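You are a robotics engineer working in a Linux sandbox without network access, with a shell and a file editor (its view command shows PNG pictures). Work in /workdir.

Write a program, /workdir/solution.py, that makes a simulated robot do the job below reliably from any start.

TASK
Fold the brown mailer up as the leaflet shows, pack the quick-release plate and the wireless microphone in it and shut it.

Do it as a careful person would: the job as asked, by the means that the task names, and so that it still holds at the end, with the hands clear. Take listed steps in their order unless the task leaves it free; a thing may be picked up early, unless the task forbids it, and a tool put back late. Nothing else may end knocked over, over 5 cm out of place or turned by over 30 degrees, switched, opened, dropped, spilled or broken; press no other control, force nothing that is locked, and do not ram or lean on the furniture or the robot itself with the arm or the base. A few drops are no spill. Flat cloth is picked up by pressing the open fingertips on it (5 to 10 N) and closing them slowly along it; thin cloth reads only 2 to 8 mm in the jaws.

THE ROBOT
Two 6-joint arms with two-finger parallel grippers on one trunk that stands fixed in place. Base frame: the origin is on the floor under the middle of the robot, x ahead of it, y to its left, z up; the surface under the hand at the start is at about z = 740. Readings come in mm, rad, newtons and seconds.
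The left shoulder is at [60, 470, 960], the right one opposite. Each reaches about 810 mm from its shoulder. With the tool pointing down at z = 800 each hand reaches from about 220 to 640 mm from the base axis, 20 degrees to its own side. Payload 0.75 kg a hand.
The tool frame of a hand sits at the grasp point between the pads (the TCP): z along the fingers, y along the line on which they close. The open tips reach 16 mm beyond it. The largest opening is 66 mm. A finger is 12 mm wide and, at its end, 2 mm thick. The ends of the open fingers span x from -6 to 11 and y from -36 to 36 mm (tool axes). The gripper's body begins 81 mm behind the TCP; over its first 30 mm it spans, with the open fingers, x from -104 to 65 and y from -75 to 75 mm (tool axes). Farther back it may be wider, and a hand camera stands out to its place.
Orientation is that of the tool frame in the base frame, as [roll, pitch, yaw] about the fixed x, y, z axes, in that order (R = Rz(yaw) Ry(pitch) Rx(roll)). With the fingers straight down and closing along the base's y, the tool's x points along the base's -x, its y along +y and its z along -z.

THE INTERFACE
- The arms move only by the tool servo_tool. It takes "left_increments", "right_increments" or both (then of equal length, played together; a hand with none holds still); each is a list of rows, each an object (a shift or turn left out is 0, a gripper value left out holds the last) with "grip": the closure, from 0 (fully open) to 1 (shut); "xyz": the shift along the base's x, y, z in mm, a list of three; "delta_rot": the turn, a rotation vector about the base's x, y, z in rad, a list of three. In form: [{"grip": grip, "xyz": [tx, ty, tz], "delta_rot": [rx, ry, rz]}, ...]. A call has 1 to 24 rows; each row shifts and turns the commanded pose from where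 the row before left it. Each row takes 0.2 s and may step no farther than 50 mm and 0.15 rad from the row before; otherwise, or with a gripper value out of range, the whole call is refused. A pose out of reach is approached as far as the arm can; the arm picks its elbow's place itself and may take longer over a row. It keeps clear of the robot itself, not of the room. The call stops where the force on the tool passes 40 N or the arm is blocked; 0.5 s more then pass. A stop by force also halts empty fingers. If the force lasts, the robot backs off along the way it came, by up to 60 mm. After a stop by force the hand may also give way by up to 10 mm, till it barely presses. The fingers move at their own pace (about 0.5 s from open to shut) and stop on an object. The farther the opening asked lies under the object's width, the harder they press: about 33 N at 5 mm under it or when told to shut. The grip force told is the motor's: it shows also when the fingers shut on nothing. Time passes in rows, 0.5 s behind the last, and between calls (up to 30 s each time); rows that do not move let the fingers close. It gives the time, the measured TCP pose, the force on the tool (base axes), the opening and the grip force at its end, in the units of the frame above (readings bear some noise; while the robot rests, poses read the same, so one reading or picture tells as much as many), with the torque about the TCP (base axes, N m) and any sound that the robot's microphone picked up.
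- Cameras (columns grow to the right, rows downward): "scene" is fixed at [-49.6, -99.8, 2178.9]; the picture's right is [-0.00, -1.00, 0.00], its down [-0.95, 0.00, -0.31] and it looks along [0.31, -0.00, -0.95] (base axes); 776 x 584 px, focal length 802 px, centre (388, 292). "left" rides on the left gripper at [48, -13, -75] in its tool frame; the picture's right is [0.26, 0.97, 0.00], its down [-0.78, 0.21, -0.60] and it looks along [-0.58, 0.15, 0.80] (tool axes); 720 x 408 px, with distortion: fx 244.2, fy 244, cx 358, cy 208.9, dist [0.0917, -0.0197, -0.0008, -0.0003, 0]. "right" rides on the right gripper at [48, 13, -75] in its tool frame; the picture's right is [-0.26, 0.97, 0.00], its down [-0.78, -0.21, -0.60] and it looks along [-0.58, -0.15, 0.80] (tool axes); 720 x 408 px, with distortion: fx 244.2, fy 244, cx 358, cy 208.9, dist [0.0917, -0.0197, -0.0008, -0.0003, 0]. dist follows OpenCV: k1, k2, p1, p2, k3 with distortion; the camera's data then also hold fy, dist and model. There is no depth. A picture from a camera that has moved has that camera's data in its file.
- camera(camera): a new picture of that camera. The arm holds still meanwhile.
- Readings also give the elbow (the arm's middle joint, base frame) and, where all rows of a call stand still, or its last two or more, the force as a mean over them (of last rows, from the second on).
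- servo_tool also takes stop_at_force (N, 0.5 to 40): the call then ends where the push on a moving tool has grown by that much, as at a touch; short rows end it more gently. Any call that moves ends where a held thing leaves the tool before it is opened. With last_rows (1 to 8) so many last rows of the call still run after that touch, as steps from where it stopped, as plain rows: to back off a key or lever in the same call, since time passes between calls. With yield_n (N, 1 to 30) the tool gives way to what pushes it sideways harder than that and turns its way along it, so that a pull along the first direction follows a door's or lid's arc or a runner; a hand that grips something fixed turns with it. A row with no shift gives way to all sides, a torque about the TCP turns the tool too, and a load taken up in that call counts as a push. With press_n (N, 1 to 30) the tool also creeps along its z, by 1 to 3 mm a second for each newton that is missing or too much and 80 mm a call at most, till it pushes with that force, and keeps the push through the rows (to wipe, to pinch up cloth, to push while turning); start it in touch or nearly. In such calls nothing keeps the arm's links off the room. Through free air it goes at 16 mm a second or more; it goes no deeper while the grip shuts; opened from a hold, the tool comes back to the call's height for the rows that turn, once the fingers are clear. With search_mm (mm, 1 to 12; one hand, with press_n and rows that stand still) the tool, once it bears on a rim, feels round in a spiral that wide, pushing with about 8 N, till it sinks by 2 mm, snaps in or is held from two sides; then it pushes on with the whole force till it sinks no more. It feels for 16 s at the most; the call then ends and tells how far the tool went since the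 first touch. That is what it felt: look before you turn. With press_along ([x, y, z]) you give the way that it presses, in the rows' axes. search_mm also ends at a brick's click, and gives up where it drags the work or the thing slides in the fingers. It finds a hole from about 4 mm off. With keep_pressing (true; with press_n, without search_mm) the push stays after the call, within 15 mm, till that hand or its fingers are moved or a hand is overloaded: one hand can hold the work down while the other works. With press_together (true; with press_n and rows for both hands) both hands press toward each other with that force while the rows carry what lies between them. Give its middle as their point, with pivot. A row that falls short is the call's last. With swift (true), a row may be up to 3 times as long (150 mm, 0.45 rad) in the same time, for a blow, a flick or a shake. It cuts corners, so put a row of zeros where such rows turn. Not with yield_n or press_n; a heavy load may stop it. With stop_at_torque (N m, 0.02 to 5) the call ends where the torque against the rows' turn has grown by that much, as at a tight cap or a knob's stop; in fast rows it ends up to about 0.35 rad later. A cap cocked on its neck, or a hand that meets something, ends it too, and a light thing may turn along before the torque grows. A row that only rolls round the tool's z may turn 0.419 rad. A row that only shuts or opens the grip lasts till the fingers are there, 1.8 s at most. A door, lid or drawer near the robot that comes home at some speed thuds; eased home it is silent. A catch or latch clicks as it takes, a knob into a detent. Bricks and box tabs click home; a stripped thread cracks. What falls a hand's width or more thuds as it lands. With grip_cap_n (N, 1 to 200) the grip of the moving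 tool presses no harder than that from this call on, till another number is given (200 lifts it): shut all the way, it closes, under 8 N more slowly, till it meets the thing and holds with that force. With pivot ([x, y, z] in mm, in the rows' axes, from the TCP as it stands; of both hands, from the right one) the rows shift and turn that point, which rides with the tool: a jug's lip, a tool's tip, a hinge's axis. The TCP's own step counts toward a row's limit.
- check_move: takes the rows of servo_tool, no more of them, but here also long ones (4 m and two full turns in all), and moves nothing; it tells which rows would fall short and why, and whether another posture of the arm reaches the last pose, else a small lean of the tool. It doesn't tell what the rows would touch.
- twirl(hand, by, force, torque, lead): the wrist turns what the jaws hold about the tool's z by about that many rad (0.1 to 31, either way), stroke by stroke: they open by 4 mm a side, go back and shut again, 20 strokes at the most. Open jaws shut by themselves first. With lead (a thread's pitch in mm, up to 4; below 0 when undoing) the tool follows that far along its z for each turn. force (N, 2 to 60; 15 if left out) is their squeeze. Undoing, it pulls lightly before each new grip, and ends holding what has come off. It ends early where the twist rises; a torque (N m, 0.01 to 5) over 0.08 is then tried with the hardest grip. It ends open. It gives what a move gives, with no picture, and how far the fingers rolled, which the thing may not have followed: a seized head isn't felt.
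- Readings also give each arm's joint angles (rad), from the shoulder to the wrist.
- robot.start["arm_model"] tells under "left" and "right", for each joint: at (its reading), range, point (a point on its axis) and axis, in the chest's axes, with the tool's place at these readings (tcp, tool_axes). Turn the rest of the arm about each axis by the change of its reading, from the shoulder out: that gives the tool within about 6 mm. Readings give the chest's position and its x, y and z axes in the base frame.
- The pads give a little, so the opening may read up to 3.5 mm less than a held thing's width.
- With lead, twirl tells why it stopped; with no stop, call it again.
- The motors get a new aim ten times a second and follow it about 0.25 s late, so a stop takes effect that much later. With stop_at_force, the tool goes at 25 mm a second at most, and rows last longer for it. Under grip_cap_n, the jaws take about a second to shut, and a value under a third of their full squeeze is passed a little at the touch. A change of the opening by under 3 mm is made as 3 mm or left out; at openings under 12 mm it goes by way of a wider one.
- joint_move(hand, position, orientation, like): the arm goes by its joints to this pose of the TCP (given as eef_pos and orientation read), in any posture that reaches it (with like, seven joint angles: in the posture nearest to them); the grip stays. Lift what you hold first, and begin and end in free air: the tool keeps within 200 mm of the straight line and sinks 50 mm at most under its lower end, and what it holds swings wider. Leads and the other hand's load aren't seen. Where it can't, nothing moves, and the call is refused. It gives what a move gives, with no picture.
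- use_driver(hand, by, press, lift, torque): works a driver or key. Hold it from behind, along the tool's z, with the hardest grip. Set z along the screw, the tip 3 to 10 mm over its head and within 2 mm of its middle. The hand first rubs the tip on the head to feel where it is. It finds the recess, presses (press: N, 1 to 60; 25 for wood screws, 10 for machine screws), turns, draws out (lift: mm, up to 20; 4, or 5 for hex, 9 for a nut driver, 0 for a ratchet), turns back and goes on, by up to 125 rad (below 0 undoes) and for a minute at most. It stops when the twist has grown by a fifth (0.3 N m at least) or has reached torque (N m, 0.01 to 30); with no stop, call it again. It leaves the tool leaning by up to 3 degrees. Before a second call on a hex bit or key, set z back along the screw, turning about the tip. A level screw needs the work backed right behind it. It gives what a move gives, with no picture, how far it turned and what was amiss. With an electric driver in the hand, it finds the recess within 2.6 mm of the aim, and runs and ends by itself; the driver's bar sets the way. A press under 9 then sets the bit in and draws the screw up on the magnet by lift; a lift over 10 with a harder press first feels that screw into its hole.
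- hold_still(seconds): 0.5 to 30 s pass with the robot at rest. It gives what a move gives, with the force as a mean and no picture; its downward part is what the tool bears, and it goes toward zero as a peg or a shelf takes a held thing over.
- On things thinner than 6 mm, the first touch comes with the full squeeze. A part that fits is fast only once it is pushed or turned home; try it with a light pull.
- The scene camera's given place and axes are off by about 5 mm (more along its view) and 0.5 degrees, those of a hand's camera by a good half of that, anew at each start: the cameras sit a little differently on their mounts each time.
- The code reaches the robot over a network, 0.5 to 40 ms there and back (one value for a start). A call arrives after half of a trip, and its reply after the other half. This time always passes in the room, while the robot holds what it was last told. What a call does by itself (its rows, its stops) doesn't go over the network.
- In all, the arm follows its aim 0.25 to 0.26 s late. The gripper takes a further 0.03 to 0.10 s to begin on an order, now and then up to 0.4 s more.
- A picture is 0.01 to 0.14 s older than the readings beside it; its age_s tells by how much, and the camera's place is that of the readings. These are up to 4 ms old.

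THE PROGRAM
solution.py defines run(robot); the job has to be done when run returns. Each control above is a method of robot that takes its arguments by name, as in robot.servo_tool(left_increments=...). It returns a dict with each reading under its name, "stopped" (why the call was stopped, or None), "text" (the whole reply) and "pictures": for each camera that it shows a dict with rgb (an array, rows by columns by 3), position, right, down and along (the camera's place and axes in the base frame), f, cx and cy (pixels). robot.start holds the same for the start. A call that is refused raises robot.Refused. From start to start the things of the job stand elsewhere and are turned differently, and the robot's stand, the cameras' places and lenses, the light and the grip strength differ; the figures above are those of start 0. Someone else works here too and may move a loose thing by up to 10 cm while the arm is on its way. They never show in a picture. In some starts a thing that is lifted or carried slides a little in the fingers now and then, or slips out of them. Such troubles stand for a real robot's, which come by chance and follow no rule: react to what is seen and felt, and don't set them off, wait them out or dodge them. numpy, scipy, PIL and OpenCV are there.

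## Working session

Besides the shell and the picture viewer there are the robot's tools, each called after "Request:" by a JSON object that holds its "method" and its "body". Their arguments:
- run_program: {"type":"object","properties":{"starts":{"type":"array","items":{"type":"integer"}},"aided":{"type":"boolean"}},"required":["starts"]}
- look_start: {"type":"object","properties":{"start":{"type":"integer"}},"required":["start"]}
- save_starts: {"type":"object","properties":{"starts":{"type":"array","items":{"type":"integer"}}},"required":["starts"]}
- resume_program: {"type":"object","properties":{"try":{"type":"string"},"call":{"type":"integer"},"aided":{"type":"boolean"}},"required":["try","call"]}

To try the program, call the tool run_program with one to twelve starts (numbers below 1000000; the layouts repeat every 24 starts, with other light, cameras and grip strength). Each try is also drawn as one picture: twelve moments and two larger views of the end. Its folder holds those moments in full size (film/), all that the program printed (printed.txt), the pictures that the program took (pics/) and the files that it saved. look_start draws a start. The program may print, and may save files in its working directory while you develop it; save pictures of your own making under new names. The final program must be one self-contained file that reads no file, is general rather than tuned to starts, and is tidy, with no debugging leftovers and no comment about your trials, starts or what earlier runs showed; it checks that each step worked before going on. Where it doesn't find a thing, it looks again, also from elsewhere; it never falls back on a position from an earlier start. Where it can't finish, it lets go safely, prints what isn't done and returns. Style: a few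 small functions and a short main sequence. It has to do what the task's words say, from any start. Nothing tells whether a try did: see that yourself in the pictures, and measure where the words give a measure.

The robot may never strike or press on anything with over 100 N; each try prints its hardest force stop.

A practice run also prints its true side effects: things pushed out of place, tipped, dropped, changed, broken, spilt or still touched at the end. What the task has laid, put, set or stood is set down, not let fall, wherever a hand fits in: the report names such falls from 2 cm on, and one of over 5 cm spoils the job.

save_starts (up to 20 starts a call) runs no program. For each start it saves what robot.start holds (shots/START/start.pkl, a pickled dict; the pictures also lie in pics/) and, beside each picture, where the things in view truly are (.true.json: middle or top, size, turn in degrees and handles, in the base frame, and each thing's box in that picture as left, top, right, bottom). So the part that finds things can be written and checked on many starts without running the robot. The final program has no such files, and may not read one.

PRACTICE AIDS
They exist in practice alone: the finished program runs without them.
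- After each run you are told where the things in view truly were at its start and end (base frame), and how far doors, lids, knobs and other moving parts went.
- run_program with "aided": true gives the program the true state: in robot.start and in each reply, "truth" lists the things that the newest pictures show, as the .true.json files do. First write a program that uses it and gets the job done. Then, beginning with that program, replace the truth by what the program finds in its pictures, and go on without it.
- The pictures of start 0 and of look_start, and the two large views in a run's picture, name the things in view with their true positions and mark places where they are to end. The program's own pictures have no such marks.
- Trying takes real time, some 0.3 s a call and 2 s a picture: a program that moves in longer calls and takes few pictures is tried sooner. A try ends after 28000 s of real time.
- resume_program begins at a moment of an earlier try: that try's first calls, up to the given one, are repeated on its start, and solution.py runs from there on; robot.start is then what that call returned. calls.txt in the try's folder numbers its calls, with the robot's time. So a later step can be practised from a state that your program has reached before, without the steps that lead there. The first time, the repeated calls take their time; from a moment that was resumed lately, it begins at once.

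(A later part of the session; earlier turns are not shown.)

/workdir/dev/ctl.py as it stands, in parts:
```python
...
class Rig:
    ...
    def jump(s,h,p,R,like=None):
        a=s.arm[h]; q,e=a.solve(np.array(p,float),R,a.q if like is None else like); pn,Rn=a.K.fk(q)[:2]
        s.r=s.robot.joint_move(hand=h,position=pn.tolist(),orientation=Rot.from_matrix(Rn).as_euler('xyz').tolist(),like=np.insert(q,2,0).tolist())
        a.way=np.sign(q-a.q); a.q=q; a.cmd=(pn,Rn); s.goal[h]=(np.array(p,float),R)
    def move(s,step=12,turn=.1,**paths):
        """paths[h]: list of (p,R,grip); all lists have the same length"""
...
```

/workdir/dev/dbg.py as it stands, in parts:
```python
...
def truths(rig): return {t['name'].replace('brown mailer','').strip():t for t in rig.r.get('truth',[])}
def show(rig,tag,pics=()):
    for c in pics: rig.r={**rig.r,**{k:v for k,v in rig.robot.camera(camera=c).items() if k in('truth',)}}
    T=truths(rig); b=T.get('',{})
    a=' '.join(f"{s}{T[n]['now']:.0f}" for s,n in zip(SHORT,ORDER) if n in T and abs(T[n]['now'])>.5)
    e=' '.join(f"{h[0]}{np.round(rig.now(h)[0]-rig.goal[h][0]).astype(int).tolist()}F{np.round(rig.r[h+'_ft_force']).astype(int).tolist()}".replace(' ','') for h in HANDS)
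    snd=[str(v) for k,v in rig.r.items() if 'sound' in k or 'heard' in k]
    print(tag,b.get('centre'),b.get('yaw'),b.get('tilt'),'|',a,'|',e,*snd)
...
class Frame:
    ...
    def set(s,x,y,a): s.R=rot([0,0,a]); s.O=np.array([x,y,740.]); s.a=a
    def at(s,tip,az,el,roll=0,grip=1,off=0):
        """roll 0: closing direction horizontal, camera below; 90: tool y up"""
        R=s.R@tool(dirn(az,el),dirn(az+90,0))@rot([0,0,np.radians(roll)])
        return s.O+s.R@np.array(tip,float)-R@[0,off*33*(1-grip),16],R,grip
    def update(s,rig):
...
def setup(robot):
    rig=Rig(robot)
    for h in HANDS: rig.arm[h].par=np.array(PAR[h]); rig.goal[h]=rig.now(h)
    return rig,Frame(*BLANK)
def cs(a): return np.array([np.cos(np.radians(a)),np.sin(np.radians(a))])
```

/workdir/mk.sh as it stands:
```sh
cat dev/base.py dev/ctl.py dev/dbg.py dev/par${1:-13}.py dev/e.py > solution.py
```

Request:
{"method": "run_program", "body": {"starts": [13], "aided": true}}

```text
start 13: the program ran to its end; ended at 63 s after 55 calls; force stops 1, the hardest at 40 N; side effects: return box is still touched; picture: runs/009_start13/film.png
truly, at the start (base frame, mm): brown mailer middle [287.0, -17.0, 741.0], turned -85.0 degrees; quick-release plate middle [507.0, 217.0, 748.0], turned 1.0 degrees; brown mailer inside top [291.0, -17.0, 743.0], turned -85.0 degrees; wireless microphone middle [451.0, -298.0, 749.0], turned 132.0 degrees; brown mailer left back ear middle [367.0, 113.0, 741.0], turned to 0.0 degrees (shut 90.0, open 0.0); brown mailer left lid wing middle [461.0, 110.0, 741.0], turned to 0.0 degrees (shut 90.0, open 0.0); brown mailer left wall top middle [272.0, 147.0, 741.0], turned to 0.0 degrees (shut 90.0, open 0.0); brown mailer left inner wall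 middle [269.0, 181.0, 741.0], turned to 0.0 degrees (shut 90.0, open 0.0); brown mailer left outer wall middle [275.0, 112.0, 741.0], turned to 0.0 degrees (shut 90.0, open 0.0); brown mailer back wall middle [380.0, -9.0, 741.0], turned to -0.0 degrees (shut 90.0, open 0.0); brown mailer lid middle [470.0, 0.0, 741.0], turned to -0.0 degrees (shut 90.0, open 0.0); brown mailer left front ear middle [184.0, 97.0, 741.0], turned to -0.0 degrees (shut 90.0, open 0.0); brown mailer tuck flap middle [558.0, 7.0, 741.0], turned to -0.0 degrees (shut 90.0, open 0.0); brown mailer right inner wall middle [305.0, -215.0, 741.0], turned to 0.0 degrees (shut 90.0, open 0.0); brown mailer right wall top middle [302.0, -181.0, 741.0], turned to 0.0 degrees (shut 90.0, open 0.0); brown mailer right outer wall middle [298.0, -147.0, 741.0], turned to 0.0 degrees (shut 90.0, open 0.0)
truly, at the end (base frame, mm): brown mailer middle [288.0, -19.0, 741.0], turned -85.0 degrees; quick-release plate middle [507.0, 217.0, 748.0], turned 1.0 degrees; wireless microphone middle [451.0, -298.0, 749.0], turned 132.0 degrees; brown mailer right back ear middle [390.0, -133.0, 742.0], turned to 0.1 degrees (shut 90.0, open 0.0); brown mailer back wall middle [380.0, -11.0, 742.0], turned to 0.0 degrees (shut 90.0, open 0.0); brown mailer right wall top middle [302.0, -183.0, 742.0], turned to -0.0 degrees (shut 90.0, open 0.0); brown mailer right inner wall middle [305.0, -218.0, 742.0], turned to -0.0 degrees (shut 90.0, open 0.0); brown mailer left outer wall middle [276.0, 110.0, 742.0], turned to 0.0 degrees (shut 90.0, open 0.0); brown mailer right outer wall middle [299.0, -149.0, 742.0], turned to 0.1 degrees (shut 90.0, open 0.0); brown mailer left back ear middle [368.0, 111.0,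 742.0], turned to 0.0 degrees (shut 90.0, open 0.0); brown mailer right lid wing middle [482.0, -113.0, 742.0], turned to -0.0 degrees (shut 90.0, open 0.0); brown mailer left wall top middle [273.0, 145.0, 742.0], turned to -0.0 degrees (shut 90.0, open 0.0); brown mailer front wall middle [195.0, -28.0, 742.0], turned to 0.0 degrees (shut 90.0, open 0.0); brown mailer left front ear middle [185.0, 94.0, 742.0], turned to 0.0 degrees (shut 90.0, open 0.0); brown mailer left inner wall middle [270.0, 179.0, 742.0], turned to -0.0 degrees (shut 90.0, open 0.0); brown mailer lid middle [471.0, -3.0, 742.0], turned to -0.0 degrees (shut 90.0, open 0.0)
truly, parts that move: brown mailer left back ear turns from 90 (shut) to 0 (open) degrees: 0 at the start, 0 to 0 on the way, 0 at the end; brown mailer left lid wing turns from 90 (shut) to 0 (open) degrees: 0 at the start, 0 to 0 on the way, -0 at the end; brown mailer left wall top turns from 90 (shut) to 0 (open) degrees: 0 at the start, 0 to 0 on the way, -0 at the end; brown mailer left inner wall turns from 90 (shut) to 0 (open) degrees: 0 at the start, 0 to 0 on the way, -0 at the end; brown mailer left outer wall turns from 90 (shut) to 0 (open) degrees: 0 at the start, 0 to 0 on the way, 0 at the end; brown mailer back wall turns from 90 (shut) to 0 (open) degrees: -0 at the start, -0 to -0 on the way, 0 at the end; brown mailer lid turns from 90 (shut) to 0 (open) degrees: -0 at the start, -0 to -0 on the way, -0 at the end; brown mailer left front ear turns from 90 (shut) to 0 (open) degrees: -0 at the start, -0 to -0 on the way, 0 at the end
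down [287.0, -18.0, 741.0] -85.0 0 |  | l[0,2,6]F[0,3,20] r[-1,1,-2]F[3,1,4]
35 90 0 3 [6.  5.  1.4] [0.0, 0.0] 0.0 [287.0, -18.0, 741.0]
35 90 0 7 [8.6 6.3 1.5] [2.0, 9.4] 0.0 [287.0, -18.0, 741.0]
50 90 0 3 [3.6 4.2 1.2] [1.2, 1.2] 1.2 [287.0, -19.0, 741.0]
50 90 0 7 [6.2 6.2 1.3] [5.4, 0.0] 0.0 [287.0, -19.0, 741.0]
65 90 0 3 [3.1 3.5 0.4] [0.5, 0.5] 0.5 [287.0, -19.0, 741.0]
65 90 0 7 [7.1 5.5 0.5] [5.2, 13.1] 0.0 [287.0, -19.0, 741.0]
45 90 1 3 [7.3 4.8 0.8] [0.0, 0.0] 0.0 [287.0, -19.0, 741.0]
45 90 1 7 [8.8 6.2 0.6] [0.1, 0.1] 0.1 [288.0, -19.0, 741.0]
STOP stopped in row 4 (right hand): the force on the tool passed its limit at 40 N (the readings are from after the stop); the commanded pose is now the measured one []
```

```bash
cd /workdir
cat > dev/e.py <<'E'
def ang(rig,n): return truths(rig).get(n,{}).get('now')
def run(robot):
    rig,F=setup(robot)
    Lh=lambda z: F.at([-40,30,z],-20,88,0,1)
    Rh=lambda u,z,el=65,g=0: F.at([u,87,z],180,el,90,g,-1)
    rig.jump('left',*Lh(120)[:2]); rig.jump('right',*Rh(190,120)[:2])
    rig.move(left=[Lh(30)],right=[Rh(158,30)],step=20)
    rig.move(left=[Lh(-1)],right=[Rh(157,0)]); show(rig,'down',['scene']); F.update(rig)
    rig.move(right=[Rh(143,0)],step=4); show(rig,'in')
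    pt=lambda th,r: np.array([95,1])+r*cs(th)
    for th in (8,16,25,35,45,55,65,75):
        rig.move(right=[Rh(*pt(th,49),65-th*.3)],step=4); show(rig,th)
    show(rig,'pic',['right'])
    rig.move(right=[Rh(175,50,40)]); show(rig,'off')
    arc=lambda th,r=44: Rh(*(pt(th,r)+3*cs(th-90)),30+max(0,th-70)*.4,1)
    rig.move(right=[Rh(175,10,30,1)]); show(rig,'low',['scene'])
    for top in (90,90,120,150,172):
        rig.move(right=[arc(t) for t in np.linspace(15,top,8)]); show(rig,top)
        rig.move(right=[arc(t) for t in np.linspace(top,15,8)]+[Rh(175,10,30,1)]); show(rig,'back')
    for i in range(3): rig.r=robot.hold_still(seconds=5); show(rig,'wait')
    show(rig,'end',['scene','right'])
E
sh mk.sh
```

```text
(no output)
```

Request:
{"method": "run_program", "body": {"starts": [13], "aided": true}}

```text
start 13: the program ran to its end; ended at 21 s after 19 calls; force stops 1, the hardest at 40 N; side effects: return box is still touched; return mic is still touched; picture: runs/010_start13/film.png
truly, at the start (base frame, mm): brown mailer middle [287.0, -17.0, 741.0], turned -85.0 degrees; quick-release plate middle [507.0, 217.0, 748.0], turned 1.0 degrees; brown mailer inside top [291.0, -17.0, 743.0], turned -85.0 degrees; wireless microphone middle [451.0, -298.0, 749.0], turned 132.0 degrees; brown mailer left back ear middle [367.0, 113.0, 741.0], turned to 0.0 degrees (shut 90.0, open 0.0); brown mailer left lid wing middle [461.0, 110.0, 741.0], turned to 0.0 degrees (shut 90.0, open 0.0); brown mailer left wall top middle [272.0, 147.0, 741.0], turned to 0.0 degrees (shut 90.0, open 0.0); brown mailer left inner wall middle [269.0, 181.0, 741.0], turned to 0.0 degrees (shut 90.0, open 0.0); brown mailer left outer wall middle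 [275.0, 112.0, 741.0], turned to 0.0 degrees (shut 90.0, open 0.0); brown mailer back wall middle [380.0, -9.0, 741.0], turned to -0.0 degrees (shut 90.0, open 0.0); brown mailer lid middle [470.0, 0.0, 741.0], turned to -0.0 degrees (shut 90.0, open 0.0); brown mailer left front ear middle [184.0, 97.0, 741.0], turned to -0.0 degrees (shut 90.0, open 0.0); brown mailer tuck flap middle [558.0, 7.0, 741.0], turned to -0.0 degrees (shut 90.0, open 0.0); brown mailer right inner wall middle [305.0, -215.0, 741.0], turned to 0.0 degrees (shut 90.0, open 0.0); brown mailer right wall top middle [302.0, -181.0, 741.0], turned to 0.0 degrees (shut 90.0, open 0.0); brown mailer right outer wall middle [298.0, -147.0, 741.0], turned to 0.0 degrees (shut 90.0, open 0.0)
truly, at the end (base frame, mm): brown mailer middle [287.0, -18.0, 741.0], turned -85.0 degrees; quick-release plate middle [507.0, 217.0, 748.0], turned 1.0 degrees; wireless microphone middle [452.0, -298.0, 749.0], turned 132.0 degrees; brown mailer right back ear middle [390.0, -132.0, 743.0], turned to 2.5 degrees (shut 90.0, open 0.0); brown mailer back wall middle [380.0, -10.0, 741.0], turned to 0.0 degrees (shut 90.0, open 0.0); brown mailer left outer wall middle [276.0, 111.0, 742.0], turned to 0.0 degrees (shut 90.0, open 0.0); brown mailer right inner wall middle [306.0, -216.0, 742.0], turned to -0.0 degrees (shut 90.0, open 0.0); brown mailer right wall top middle [303.0, -182.0, 742.0], turned to -0.0 degrees (shut 90.0, open 0.0); brown mailer left back ear middle [368.0, 112.0, 742.0], turned to 0.0 degrees (shut 90.0, open 0.0); brown mailer right outer wall middle [299.0, -148.0, 742.0], turned to 0.0 degrees (shut 90.0, open 0.0); brown mailer left wall top middle [272.0, 146.0, 742.0], turned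 to -0.0 degrees (shut 90.0, open 0.0); brown mailer right lid wing middle [482.0, -111.0, 742.0], turned to -0.0 degrees (shut 90.0, open 0.0); brown mailer front wall middle [195.0, -27.0, 742.0], turned to 0.0 degrees (shut 90.0, open 0.0); brown mailer left front ear middle [185.0, 95.0, 742.0], turned to 0.0 degrees (shut 90.0, open 0.0); brown mailer left inner wall middle [269.0, 180.0, 742.0], turned to -0.0 degrees (shut 90.0, open 0.0); brown mailer lid middle [471.0, -1.0, 742.0], turned to -0.0 degrees (shut 90.0, open 0.0)
truly, parts that move: brown mailer left back ear turns from 90 (shut) to 0 (open) degrees: 0 at the start, 0 to 0 on the way, 0 at the end; brown mailer left lid wing turns from 90 (shut) to 0 (open) degrees: 0 at the start, 0 to 0 on the way, 0 at the end; brown mailer left wall top turns from 90 (shut) to 0 (open) degrees: 0 at the start, 0 to 0 on the way, -0 at the end; brown mailer left inner wall turns from 90 (shut) to 0 (open) degrees: 0 at the start, 0 to 0 on the way, -0 at the end; brown mailer left outer wall turns from 90 (shut) to 0 (open) degrees: 0 at the start, 0 to 0 on the way, 0 at the end; brown mailer back wall turns from 90 (shut) to 0 (open) degrees: -0 at the start, -0 to -0 on the way, 0 at the end; brown mailer lid turns from 90 (shut) to 0 (open) degrees: -0 at the start, -0 to -0 on the way, -0 at the end; brown mailer left front ear turns from 90 (shut) to 0 (open) degrees: -0 at the start, -0 to -0 on the way, 0 at the end
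down [287.0, -17.0, 741.0] -85.0 0 |  | l[-1,2,4]F[0,1,17] r[0,1,0]F[-11,-10,9]
in [287.0, -18.0, 741.0] -85.0 0 |  | l[-1,1,4]F[2,-2,18] r[3,-7,-1]F[-12,-18,12]
8 [287.0, -18.0, 741.0] -85.0 0 | rbe7 | l[-1,1,4]F[1,-1,17] r[3,-7,-2]F[11,3,-7]
16 [287.0, -18.0, 741.0] -85.0 0 | rbe13 | l[-1,1,4]F[1,-1,18] r[3,-7,-3]F[11,3,-6]
25 [287.0, -18.0, 741.0] -85.0 0 | rbe2 | l[-1,1,4]F[2,0,17] r[1,-3,-1]F[11,6,-6]
35 [287.0, -18.0, 741.0] -85.0 0 | rbe2 | l[-1,1,4]F[1,0,17] r[-1,0,-1]F[10,7,-6]
45 [287.0, -18.0, 741.0] -85.0 0 | rbe2 | l[-1,1,4]F[0,0,16] r[-1,-1,0]F[9,7,-7]
55 [287.0, -18.0, 741.0] -85.0 0 | rbe2 | l[-1,1,4]F[0,0,16] r[-1,-1,-1]F[9,8,-7]
65 [287.0, -18.0, 741.0] -85.0 0 | rbe2 | l[-1,1,4]F[1,1,16] r[0,-1,1]F[2,3,3]
75 [287.0, -18.0, 741.0] -85.0 0 | rbe2 | l[-1,1,4]F[0,1,16] r[-2,-1,-3]F[0,2,3]
pic [287.0, -18.0, 741.0] -85.0 0 | rbe2 | l[-1,1,4]F[0,1,16] r[-2,-1,-3]F[0,2,3]
off [287.0, -18.0, 741.0] -85.0 0 | rbe2 | l[-1,1,4]F[1,1,16] r[-1,0,-1]F[9,5,-6]
low [287.0, -18.0, 741.0] -85.0 0 | rbe2 | l[-1,1,4]F[0,2,13] r[0,1,9]F[-18,-7,26]
STOP stopped in row 3 (right hand): the force on the tool passed its limit at 40 N (the readings are from after the stop); the commanded pose is now the measured one []
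```

```bash
cd /workdir
cat > dev/e.py <<'E'
def ang(rig,n): return truths(rig).get(n,{}).get('now')
def run(robot):
    rig,F=setup(robot)
    Lh=lambda z: F.at([-75,0,z],-20,88,0,1)
    Rh=lambda u,z,el=45,g=0: F.at([u,0,z],180,el,90,g,-1)
    rig.jump('left',*Lh(120)[:2]); rig.jump('right',*Rh(250,120)[:2])
    rig.move(left=[Lh(30)],right=[Rh(235,30)],step=20)
    rig.move(left=[Lh(-1)],right=[Rh(234,0)]); show(rig,'down',['scene']); F.update(rig)
    rig.move(right=[Rh(220,0)],step=4); show(rig,'in')
    for u,z in ((219,12),(216,22),(210,32),(200,42),(188,50),(175,56)):
        rig.move(right=[Rh(u,z)],step=5); show(rig,(u,z))
    show(rig,'pic',['right'])
    rig.move(right=[Rh(240,75)]); show(rig,'off')
    # fold inner hinge by pushing its outer face
    def arc(h,th,r,el): return Rh(*(np.array([h,1.5])+r*cs(th)+2*cs(th-90)),el,1)
    rig.move(right=[Rh(250,12,45,1)]); show(rig,'low',['scene'])
    for top in (90,120,150):
        rig.move(right=[arc(168,t,45,45+max(0,t-90)*.4) for t in np.linspace(15,top,8)]); show(rig,top)
        rig.move(right=[arc(168,t,45,45+max(0,t-90)*.4) for t in np.linspace(top,30,8)]+[Rh(250,12,45,1)]); show(rig,'back')
    for i in range(2): rig.r=robot.hold_still(seconds=8); show(rig,'wait')
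    show(rig,'end',['scene','right'])
E
sh mk.sh
```

```text
(no output)
```

Request:
{"method": "run_program", "body": {"starts": [13], "aided": true}}

```text
start 13: the program ran to its end; ended at 8 s after 6 calls; force stops 1, the hardest at 40 N; side effects: none; picture: runs/011_start13/film.png
truly, at the start (base frame, mm): brown mailer middle [287.0, -17.0, 741.0], turned -85.0 degrees; quick-release plate middle [507.0, 217.0, 748.0], turned 1.0 degrees; brown mailer inside top [291.0, -17.0, 743.0], turned -85.0 degrees; wireless microphone middle [451.0, -298.0, 749.0], turned 132.0 degrees; brown mailer left back ear middle [367.0, 113.0, 741.0], turned to 0.0 degrees (shut 90.0, open 0.0); brown mailer left lid wing middle [461.0, 110.0, 741.0], turned to 0.0 degrees (shut 90.0, open 0.0); brown mailer left wall top middle [272.0, 147.0, 741.0], turned to 0.0 degrees (shut 90.0, open 0.0); brown mailer left inner wall middle [269.0, 181.0, 741.0], turned to 0.0 degrees (shut 90.0, open 0.0); brown mailer left outer wall middle [275.0, 112.0, 741.0], turned to 0.0 degrees (shut 90.0, open 0.0); brown mailer back wall middle [380.0, -9.0, 741.0], turned to -0.0 degrees (shut 90.0, open 0.0); brown mailer lid middle [470.0, 0.0, 741.0], turned to -0.0 degrees (shut 90.0, open 0.0); brown mailer left front ear middle [184.0, 97.0, 741.0], turned to -0.0 degrees (shut 90.0, open 0.0); brown mailer tuck flap middle [558.0, 7.0, 741.0], turned to -0.0 degrees (shut 90.0, open 0.0); brown mailer right inner wall middle [305.0, -215.0, 741.0], turned to 0.0 degrees (shut 90.0, open 0.0); brown mailer right wall top middle [302.0, -181.0, 741.0], turned to 0.0 degrees (shut 90.0, open 0.0); brown mailer right outer wall middle [298.0, -147.0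, 741.0], turned to 0.0 degrees (shut 90.0, open 0.0)
truly, at the end (base frame, mm): brown mailer middle [287.0, -18.0, 741.0], turned -85.0 degrees; quick-release plate middle [507.0, 217.0, 748.0], turned 1.0 degrees; brown mailer inside top [291.0, -18.0, 743.0], turned -85.0 degrees; wireless microphone middle [451.0, -298.0, 749.0], turned 132.0 degrees; brown mailer right inner wall middle [305.0, -216.0, 742.0], turned to 0.0 degrees (shut 90.0, open 0.0); brown mailer left outer wall middle [275.0, 112.0, 742.0], turned to 0.0 degrees (shut 90.0, open 0.0); brown mailer right wall top middle [302.0, -182.0, 742.0], turned to 0.0 degrees (shut 90.0, open 0.0); brown mailer left wall top middle [272.0, 146.0, 742.0], turned to -0.0 degrees (shut 90.0, open 0.0); brown mailer right outer wall middle [299.0, -147.0, 742.0], turned to 0.0 degrees (shut 90.0, open 0.0); brown mailer left front ear middle [185.0, 96.0, 742.0], turned to 0.0 degrees (shut 90.0, open 0.0); brown mailer left back ear middle [367.0, 112.0, 742.0], turned to 0.0 degrees (shut 90.0, open 0.0); brown mailer left inner wall middle [269.0, 180.0, 742.0], turned to -0.0 degrees (shut 90.0, open 0.0); brown mailer front wall middle [195.0, -26.0, 742.0], turned to 0.0 degrees (shut 90.0, open 0.0); brown mailer back wall middle [380.0, -10.0, 741.0], turned to 0.0 degrees (shut 90.0, open 0.0); brown mailer right back ear middle [389.0, -132.0, 742.0], turned to -0.0 degrees (shut 90.0, open 0.0); brown mailer right front ear middle [207.0, -148.0, 742.0], turned to -0.0 degrees (shut 90.0, open 0.0)
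truly, parts that move: brown mailer left back ear turns from 90 (shut) to 0 (open) degrees: 0 at the start, 0 to 0 on the way, 0 at the end; brown mailer left lid wing turns from 90 (shut) to 0 (open) degrees: 0 at the start, 0 to 0 on the way, 0 at the end; brown mailer left wall top turns from 90 (shut) to 0 (open) degrees: 0 at the start, 0 to 0 on the way, -0 at the end; brown mailer left inner wall turns from 90 (shut) to 0 (open) degrees: 0 at the start, 0 to 0 on the way, -0 at the end; brown mailer left outer wall turns from 90 (shut) to 0 (open) degrees: 0 at the start, 0 to 0 on the way, 0 at the end; brown mailer back wall turns from 90 (shut) to 0 (open) degrees: -0 at the start, -0 to -0 on the way, 0 at the end; brown mailer lid turns from 90 (shut) to 0 (open) degrees: -0 at the start, -0 to -0 on the way, -0 at the end; brown mailer left front ear turns from 90 (shut) to 0 (open) degrees: -0 at the start, -0 to -0 on the way, 0 at the end
down [287.0, -18.0, 741.0] -85.0 0 |  | l[-1,1,4]F[2,0,16] r[-1,-1,0]F[-10,-9,16]
STOP stopped in row 4 (right hand): the force on the tool passed its limit at 40 N (the readings are from after the stop); the commanded pose is now the measured one []
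```

```bash
cd /workdir; cat > dev/e.py <<'E'
def run(robot):
    rig,F=setup(robot)
    Lh=lambda z,u=-75: F.at([u,0,z],-20,88,0,1)
    Rh=lambda u,z,el=45,g=0: F.at([u,0,z],180,el,90,g,-1)
    rig.jump('left',*Lh(120)[:2]); rig.jump('right',*Rh(250,120)[:2])
    rig.move(left=[Lh(30)],right=[Rh(233,30)],step=20)
    rig.move(left=[Lh(0)],right=[Rh(232,1)]); show(rig,'down',['scene'])
    rig.move(left=[Lh(0,-62)],step=4); show(rig,'in')
    rig.move(right=[Rh(u+4,z) for u,z in ((227,12),(222,22))],step=5); show(rig,'22')
    for u,z in ((214,32),(204,42),(190,50),(175,56)):
        rig.move(right=[Rh(u+4,z)],step=5); show(rig,(u,z))
    show(rig,'pic',['right'])
    rig.move(right=[Rh(245,75)]); show(rig,'off'); F.update(rig)
    def arc(h,th,r,el): return Rh(*(np.array([h,1.5])+r*cs(th)+2*cs(th-90)),el,1)
    rig.move(right=[Rh(250,12,45,1)]); show(rig,'low',['scene'])
    for top in (90,120,150):
        rig.move(right=[arc(168,t,45,45+max(0,t-90)*.4) for t in np.linspace(15,top,8)]); show(rig,top)
        rig.move(right=[arc(168,t,45,45+max(0,t-90)*.4) for t in np.linspace(top,30,8)]+[Rh(250,12,45,1)]); show(rig,'back')
    for i in range(2): rig.r=robot.hold_still(seconds=8); show(rig,'wait')
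    show(rig,'end',['scene','right'])
E
sh mk.sh
```

```text
(no output)
```

Request:
{"method": "run_program", "body": {"starts": [13], "aided": true}}

```text
start 13: the program ran to its end; ended at 57 s after 25 calls; force stops 0; side effects: return box is still touched; picture: runs/012_start13/film.png
truly, at the start (base frame, mm): brown mailer middle [287.0, -17.0, 741.0], turned -85.0 degrees; quick-release plate middle [507.0, 217.0, 748.0], turned 1.0 degrees; brown mailer inside top [291.0, -17.0, 743.0], turned -85.0 degrees; wireless microphone middle [451.0, -298.0, 749.0], turned 132.0 degrees; brown mailer left back ear middle [367.0, 113.0, 741.0], turned to 0.0 degrees (shut 90.0, open 0.0); brown mailer left lid wing middle [461.0, 110.0, 741.0], turned to 0.0 degrees (shut 90.0, open 0.0); brown mailer left wall top middle [272.0, 147.0, 741.0], turned to 0.0 degrees (shut 90.0, open 0.0); brown mailer left inner wall middle [269.0, 181.0, 741.0], turned to 0.0 degrees (shut 90.0, open 0.0); brown mailer left outer wall middle [275.0, 112.0, 741.0], turned to 0.0 degrees (shut 90.0, open 0.0); brown mailer back wall middle [380.0, -9.0, 741.0], turned to -0.0 degrees (shut 90.0, open 0.0); brown mailer lid middle [470.0, 0.0, 741.0], turned to -0.0 degrees (shut 90.0, open 0.0); brown mailer left front ear middle [184.0, 97.0, 741.0], turned to -0.0 degrees (shut 90.0, open 0.0); brown mailer tuck flap middle [558.0, 7.0, 741.0], turned to -0.0 degrees (shut 90.0, open 0.0); brown mailer right inner wall middle [305.0, -215.0, 741.0], turned to 0.0 degrees (shut 90.0, open 0.0); brown mailer right wall top middle [302.0, -181.0, 741.0], turned to 0.0 degrees (shut 90.0, open 0.0); brown mailer right outer wall middle [298.0, -147.0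, 741.0], turned to 0.0 degrees (shut 90.0, open 0.0)
truly, at the end (base frame, mm): brown mailer middle [290.0, -27.0, 741.0], turned -85.0 degrees; quick-release plate middle [507.0, 217.0, 748.0], turned 1.0 degrees; brown mailer inside top [294.0, -26.0, 743.0], turned -85.0 degrees; wireless microphone middle [451.0, -298.0, 749.0], turned 132.0 degrees; brown mailer left outer wall middle [278.0, 103.0, 741.0], turned to 0.0 degrees (shut 90.0, open 0.0); brown mailer right inner wall middle [309.0, -225.0, 742.0], turned to 0.0 degrees (shut 90.0, open 0.0); brown mailer left wall top middle [275.0, 138.0, 742.0], turned to -0.0 degrees (shut 90.0, open 0.0); brown mailer right wall top middle [305.0, -191.0, 742.0], turned to -0.0 degrees (shut 90.0, open 0.0); brown mailer left front ear middle [187.0, 87.0, 742.0], turned to 0.0 degrees (shut 90.0, open 0.0); brown mailer left back ear middle [370.0, 104.0, 742.0], turned to 0.0 degrees (shut 90.0, open 0.0); brown mailer front wall middle [198.0, -35.0, 742.0], turned to 0.1 degrees (shut 90.0, open 0.0); brown mailer back wall middle [383.0, -18.0, 741.0], turned to 0.0 degrees (shut 90.0, open 0.0); brown mailer left inner wall middle [272.0, 172.0, 742.0], turned to -0.0 degrees (shut 90.0, open 0.0); brown mailer right outer wall middle [302.0, -156.0, 742.0], turned to 0.0 degrees (shut 90.0, open 0.0); brown mailer right front ear middle [210.0, -157.0, 742.0], turned to -0.0 degrees (shut 90.0, open 0.0); brown mailer right back ear middle [393.0, -140.0, 742.0], turned to -0.0 degrees (shut 90.0, open 0.0)
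truly, parts that move: brown mailer left back ear turns from 90 (shut) to 0 (open) degrees: 0 at the start, 0 to 0 on the way, 0 at the end; brown mailer left lid wing turns from 90 (shut) to 0 (open) degrees: 0 at the start, 0 to 0 on the way, 0 at the end; brown mailer left wall top turns from 90 (shut) to 0 (open) degrees: 0 at the start, 0 to 0 on the way, -0 at the end; brown mailer left inner wall turns from 90 (shut) to 0 (open) degrees: 0 at the start, 0 to 0 on the way, -0 at the end; brown mailer left outer wall turns from 90 (shut) to 0 (open) degrees: 0 at the start, 0 to 0 on the way, 0 at the end; brown mailer back wall turns from 90 (shut) to 0 (open) degrees: -0 at the start, -0 to -0 on the way, 0 at the end; brown mailer lid turns from 90 (shut) to 0 (open) degrees: -0 at the start, -0 to -0 on the way, -0 at the end; brown mailer left front ear turns from 90 (shut) to 0 (open) degrees: -0 at the start, -0 to -0 on the way, 0 at the end
down [287.0, -17.0, 741.0] -85.0 0 |  | l[-1,2,3]F[3,-3,18] r[-1,0,-1]F[-8,-7,12]
in [289.0, -22.0, 741.0] -85.0 0 |  | l[2,2,3]F[-8,19,12] r[0,0,-1]F[-6,-6,10]
22 [290.0, -23.0, 741.0] -85.0 0 |  | l[2,1,3]F[-5,12,9] r[0,-1,-2]F[2,0,-7]
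(214, 32) [290.0, -24.0, 741.0] -85.0 0 |  | l[2,1,3]F[-4,12,10] r[0,-1,-1]F[-2,-2,-6]
(204, 42) [290.0, -24.0, 741.0] -85.0 0 |  | l[2,0,3]F[-4,11,8] r[0,-1,-2]F[-1,-4,-7]
(190, 50) [290.0, -24.0, 741.0] -85.0 0 |  | l[2,0,3]F[-3,10,8] r[0,-1,-1]F[-1,-2,-6]
(175, 56) [290.0, -25.0, 741.0] -85.0 0 |  | l[2,0,3]F[-3,10,9] r[-1,-1,-2]F[-1,-2,-6]
pic [290.0, -25.0, 741.0] -85.0 0 |  | l[2,0,3]F[-3,10,9] r[-1,-1,-2]F[-1,-2,-6]
off [290.0, -25.0, 741.0] -85.0 0 |  | l[2,-1,3]F[-2,8,9] r[-2,0,-1]F[8,4,-6]
low [290.0, -25.0, 741.0] -85.0 0 |  | l[2,-1,3]F[-2,7,9] r[-2,-1,-1]F[-8,0,6]
90 [290.0, -26.0, 741.0] -85.0 0 |  | l[2,-1,3]F[-2,7,10] r[-2,-1,-3]F[-1,-3,-6]
back [290.0, -26.0, 741.0] -85.0 0 |  | l[2,-2,3]F[-2,6,10] r[0,0,0]F[3,2,3]
120 [290.0, -26.0, 741.0] -85.0 0 |  | l[2,-2,3]F[-1,5,10] r[0,-1,-1]F[0,-3,-6]
back [290.0, -26.0, 741.0] -85.0 0 |  | l[2,-2,3]F[-2,5,10] r[0,0,0]F[4,2,2]
150 [290.0, -26.0, 741.0] -85.0 0 |  | l[2,-2,3]F[-1,5,9] r[0,-1,0]F[-6,-8,4]
back [290.0, -26.0, 741.0] -85.0 0 |  | l[2,-2,3]F[-1,5,11] r[0,-1,1]F[3,2,3]
wait [290.0, -26.0, 741.0] -85.0 0 |  | l[2,-2,3]F[-1,4,9] r[-3,-2,0]F[1,2,2]
wait [290.0, -27.0, 741.0] -85.0 0 |  | l[2,-2,3]F[0,3,9] r[-3,-1,-1]F[0,1,2]
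end [290.0, -27.0, 741.0] -85.0 0 |  | l[2,-2,3]F[0,3,9] r[-3,-1,-1]F[0,1,2]
```

```bash
cd /workdir && ls -la . dev runs && cat mk.sh
```

```text
.:
total 300
drwxr-xr-x  8 agent agent   4096 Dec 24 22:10 .
drwxr-xr-x 22 root  root    4096 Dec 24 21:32 ..
-rw-r--r--  1 agent agent 220626 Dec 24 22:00 S.pkl
drwxr-xr-x  2 agent agent   4096 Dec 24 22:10 dev
-rw-r--r--  1 agent agent    950 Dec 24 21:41 geo.py
-rw-r--r--  1 agent agent     80 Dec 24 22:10 mk.sh
-rw-r--r--  1 agent agent    976 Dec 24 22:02 mkpar.py
drwxr-xr-x  2 agent agent   4096 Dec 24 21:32 pics
drwxr-xr-x 13 agent agent   4096 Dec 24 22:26 runs
drwxr-xr-x 26 agent agent   4096 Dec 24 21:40 shots
-rw-r--r--  1 agent agent   8894 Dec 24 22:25 solution.py
drwxr-xr-x  3 agent agent   4096 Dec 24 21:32 start0
-rw-r--r--  1 agent agent    769 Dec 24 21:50 t1.py
-rw-r--r--  1 agent agent   2755 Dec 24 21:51 t2.py
-rw-r--r--  1 agent agent   1314 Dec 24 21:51 t3.py
-rw-r--r--  1 agent agent   1130 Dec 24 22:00 t4.py
-rw-r--r--  1 agent agent   1298 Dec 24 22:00 t5.py
-rw-r--r--  1 agent agent    569 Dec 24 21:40 tr.py
drwxr-xr-x  2 agent agent   4096 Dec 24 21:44 v

dev:
total 48
drwxr-xr-x 2 agent agent 4096 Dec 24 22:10 .
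drwxr-xr-x 8 agent agent 4096 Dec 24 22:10 ..
-rw-r--r-- 1 agent agent 1657 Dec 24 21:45 base.py
-rw-r--r-- 1 agent agent 1911 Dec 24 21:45 cal.py
-rw-r--r-- 1 agent agent  898 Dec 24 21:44 cam.py
-rw-r--r-- 1 agent agent 3279 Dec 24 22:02 ctl.py
-rw-r--r-- 1 agent agent 2343 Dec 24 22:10 dbg.py
-rw-r--r-- 1 agent agent 1210 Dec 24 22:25 e.py
-rw-r--r-- 1 agent agent 3074 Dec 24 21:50 fit.py
-rw-r--r-- 1 agent agent 1578 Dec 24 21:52 flat.py
-rw-r--r-- 1 agent agent 1013 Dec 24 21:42 kin.py
-rw-r--r-- 1 agent agent  405 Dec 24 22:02 par13.py

runs:
total 52
drwxr-xr-x 13 agent agent 4096 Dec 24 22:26 .
drwxr-xr-x  8 agent agent 4096 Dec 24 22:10 ..
drwxr-xr-x  4 agent agent 4096 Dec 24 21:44 003_start3
drwxr-xr-x  4 agent agent 4096 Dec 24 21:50 004_start13
drwxr-xr-x  4 agent agent 4096 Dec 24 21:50 004_start5
drwxr-xr-x  4 agent agent 4096 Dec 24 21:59 005_start13
drwxr-xr-x  4 agent agent 4096 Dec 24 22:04 006_start13
drwxr-xr-x  4 agent agent 4096 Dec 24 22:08 007_start13
drwxr-xr-x  4 agent agent 4096 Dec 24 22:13 008_start13
drwxr-xr-x  4 agent agent 4096 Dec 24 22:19 009_start13
drwxr-xr-x  4 agent agent 4096 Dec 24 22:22 010_start13
drwxr-xr-x  4 agent agent 4096 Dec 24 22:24 011_start13
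drwxr-xr-x  4 agent agent 4096 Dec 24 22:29 012_start13
cat dev/base.py dev/ctl.py dev/dbg.py dev/par${1:-13}.py dev/e.py > solution.py
```

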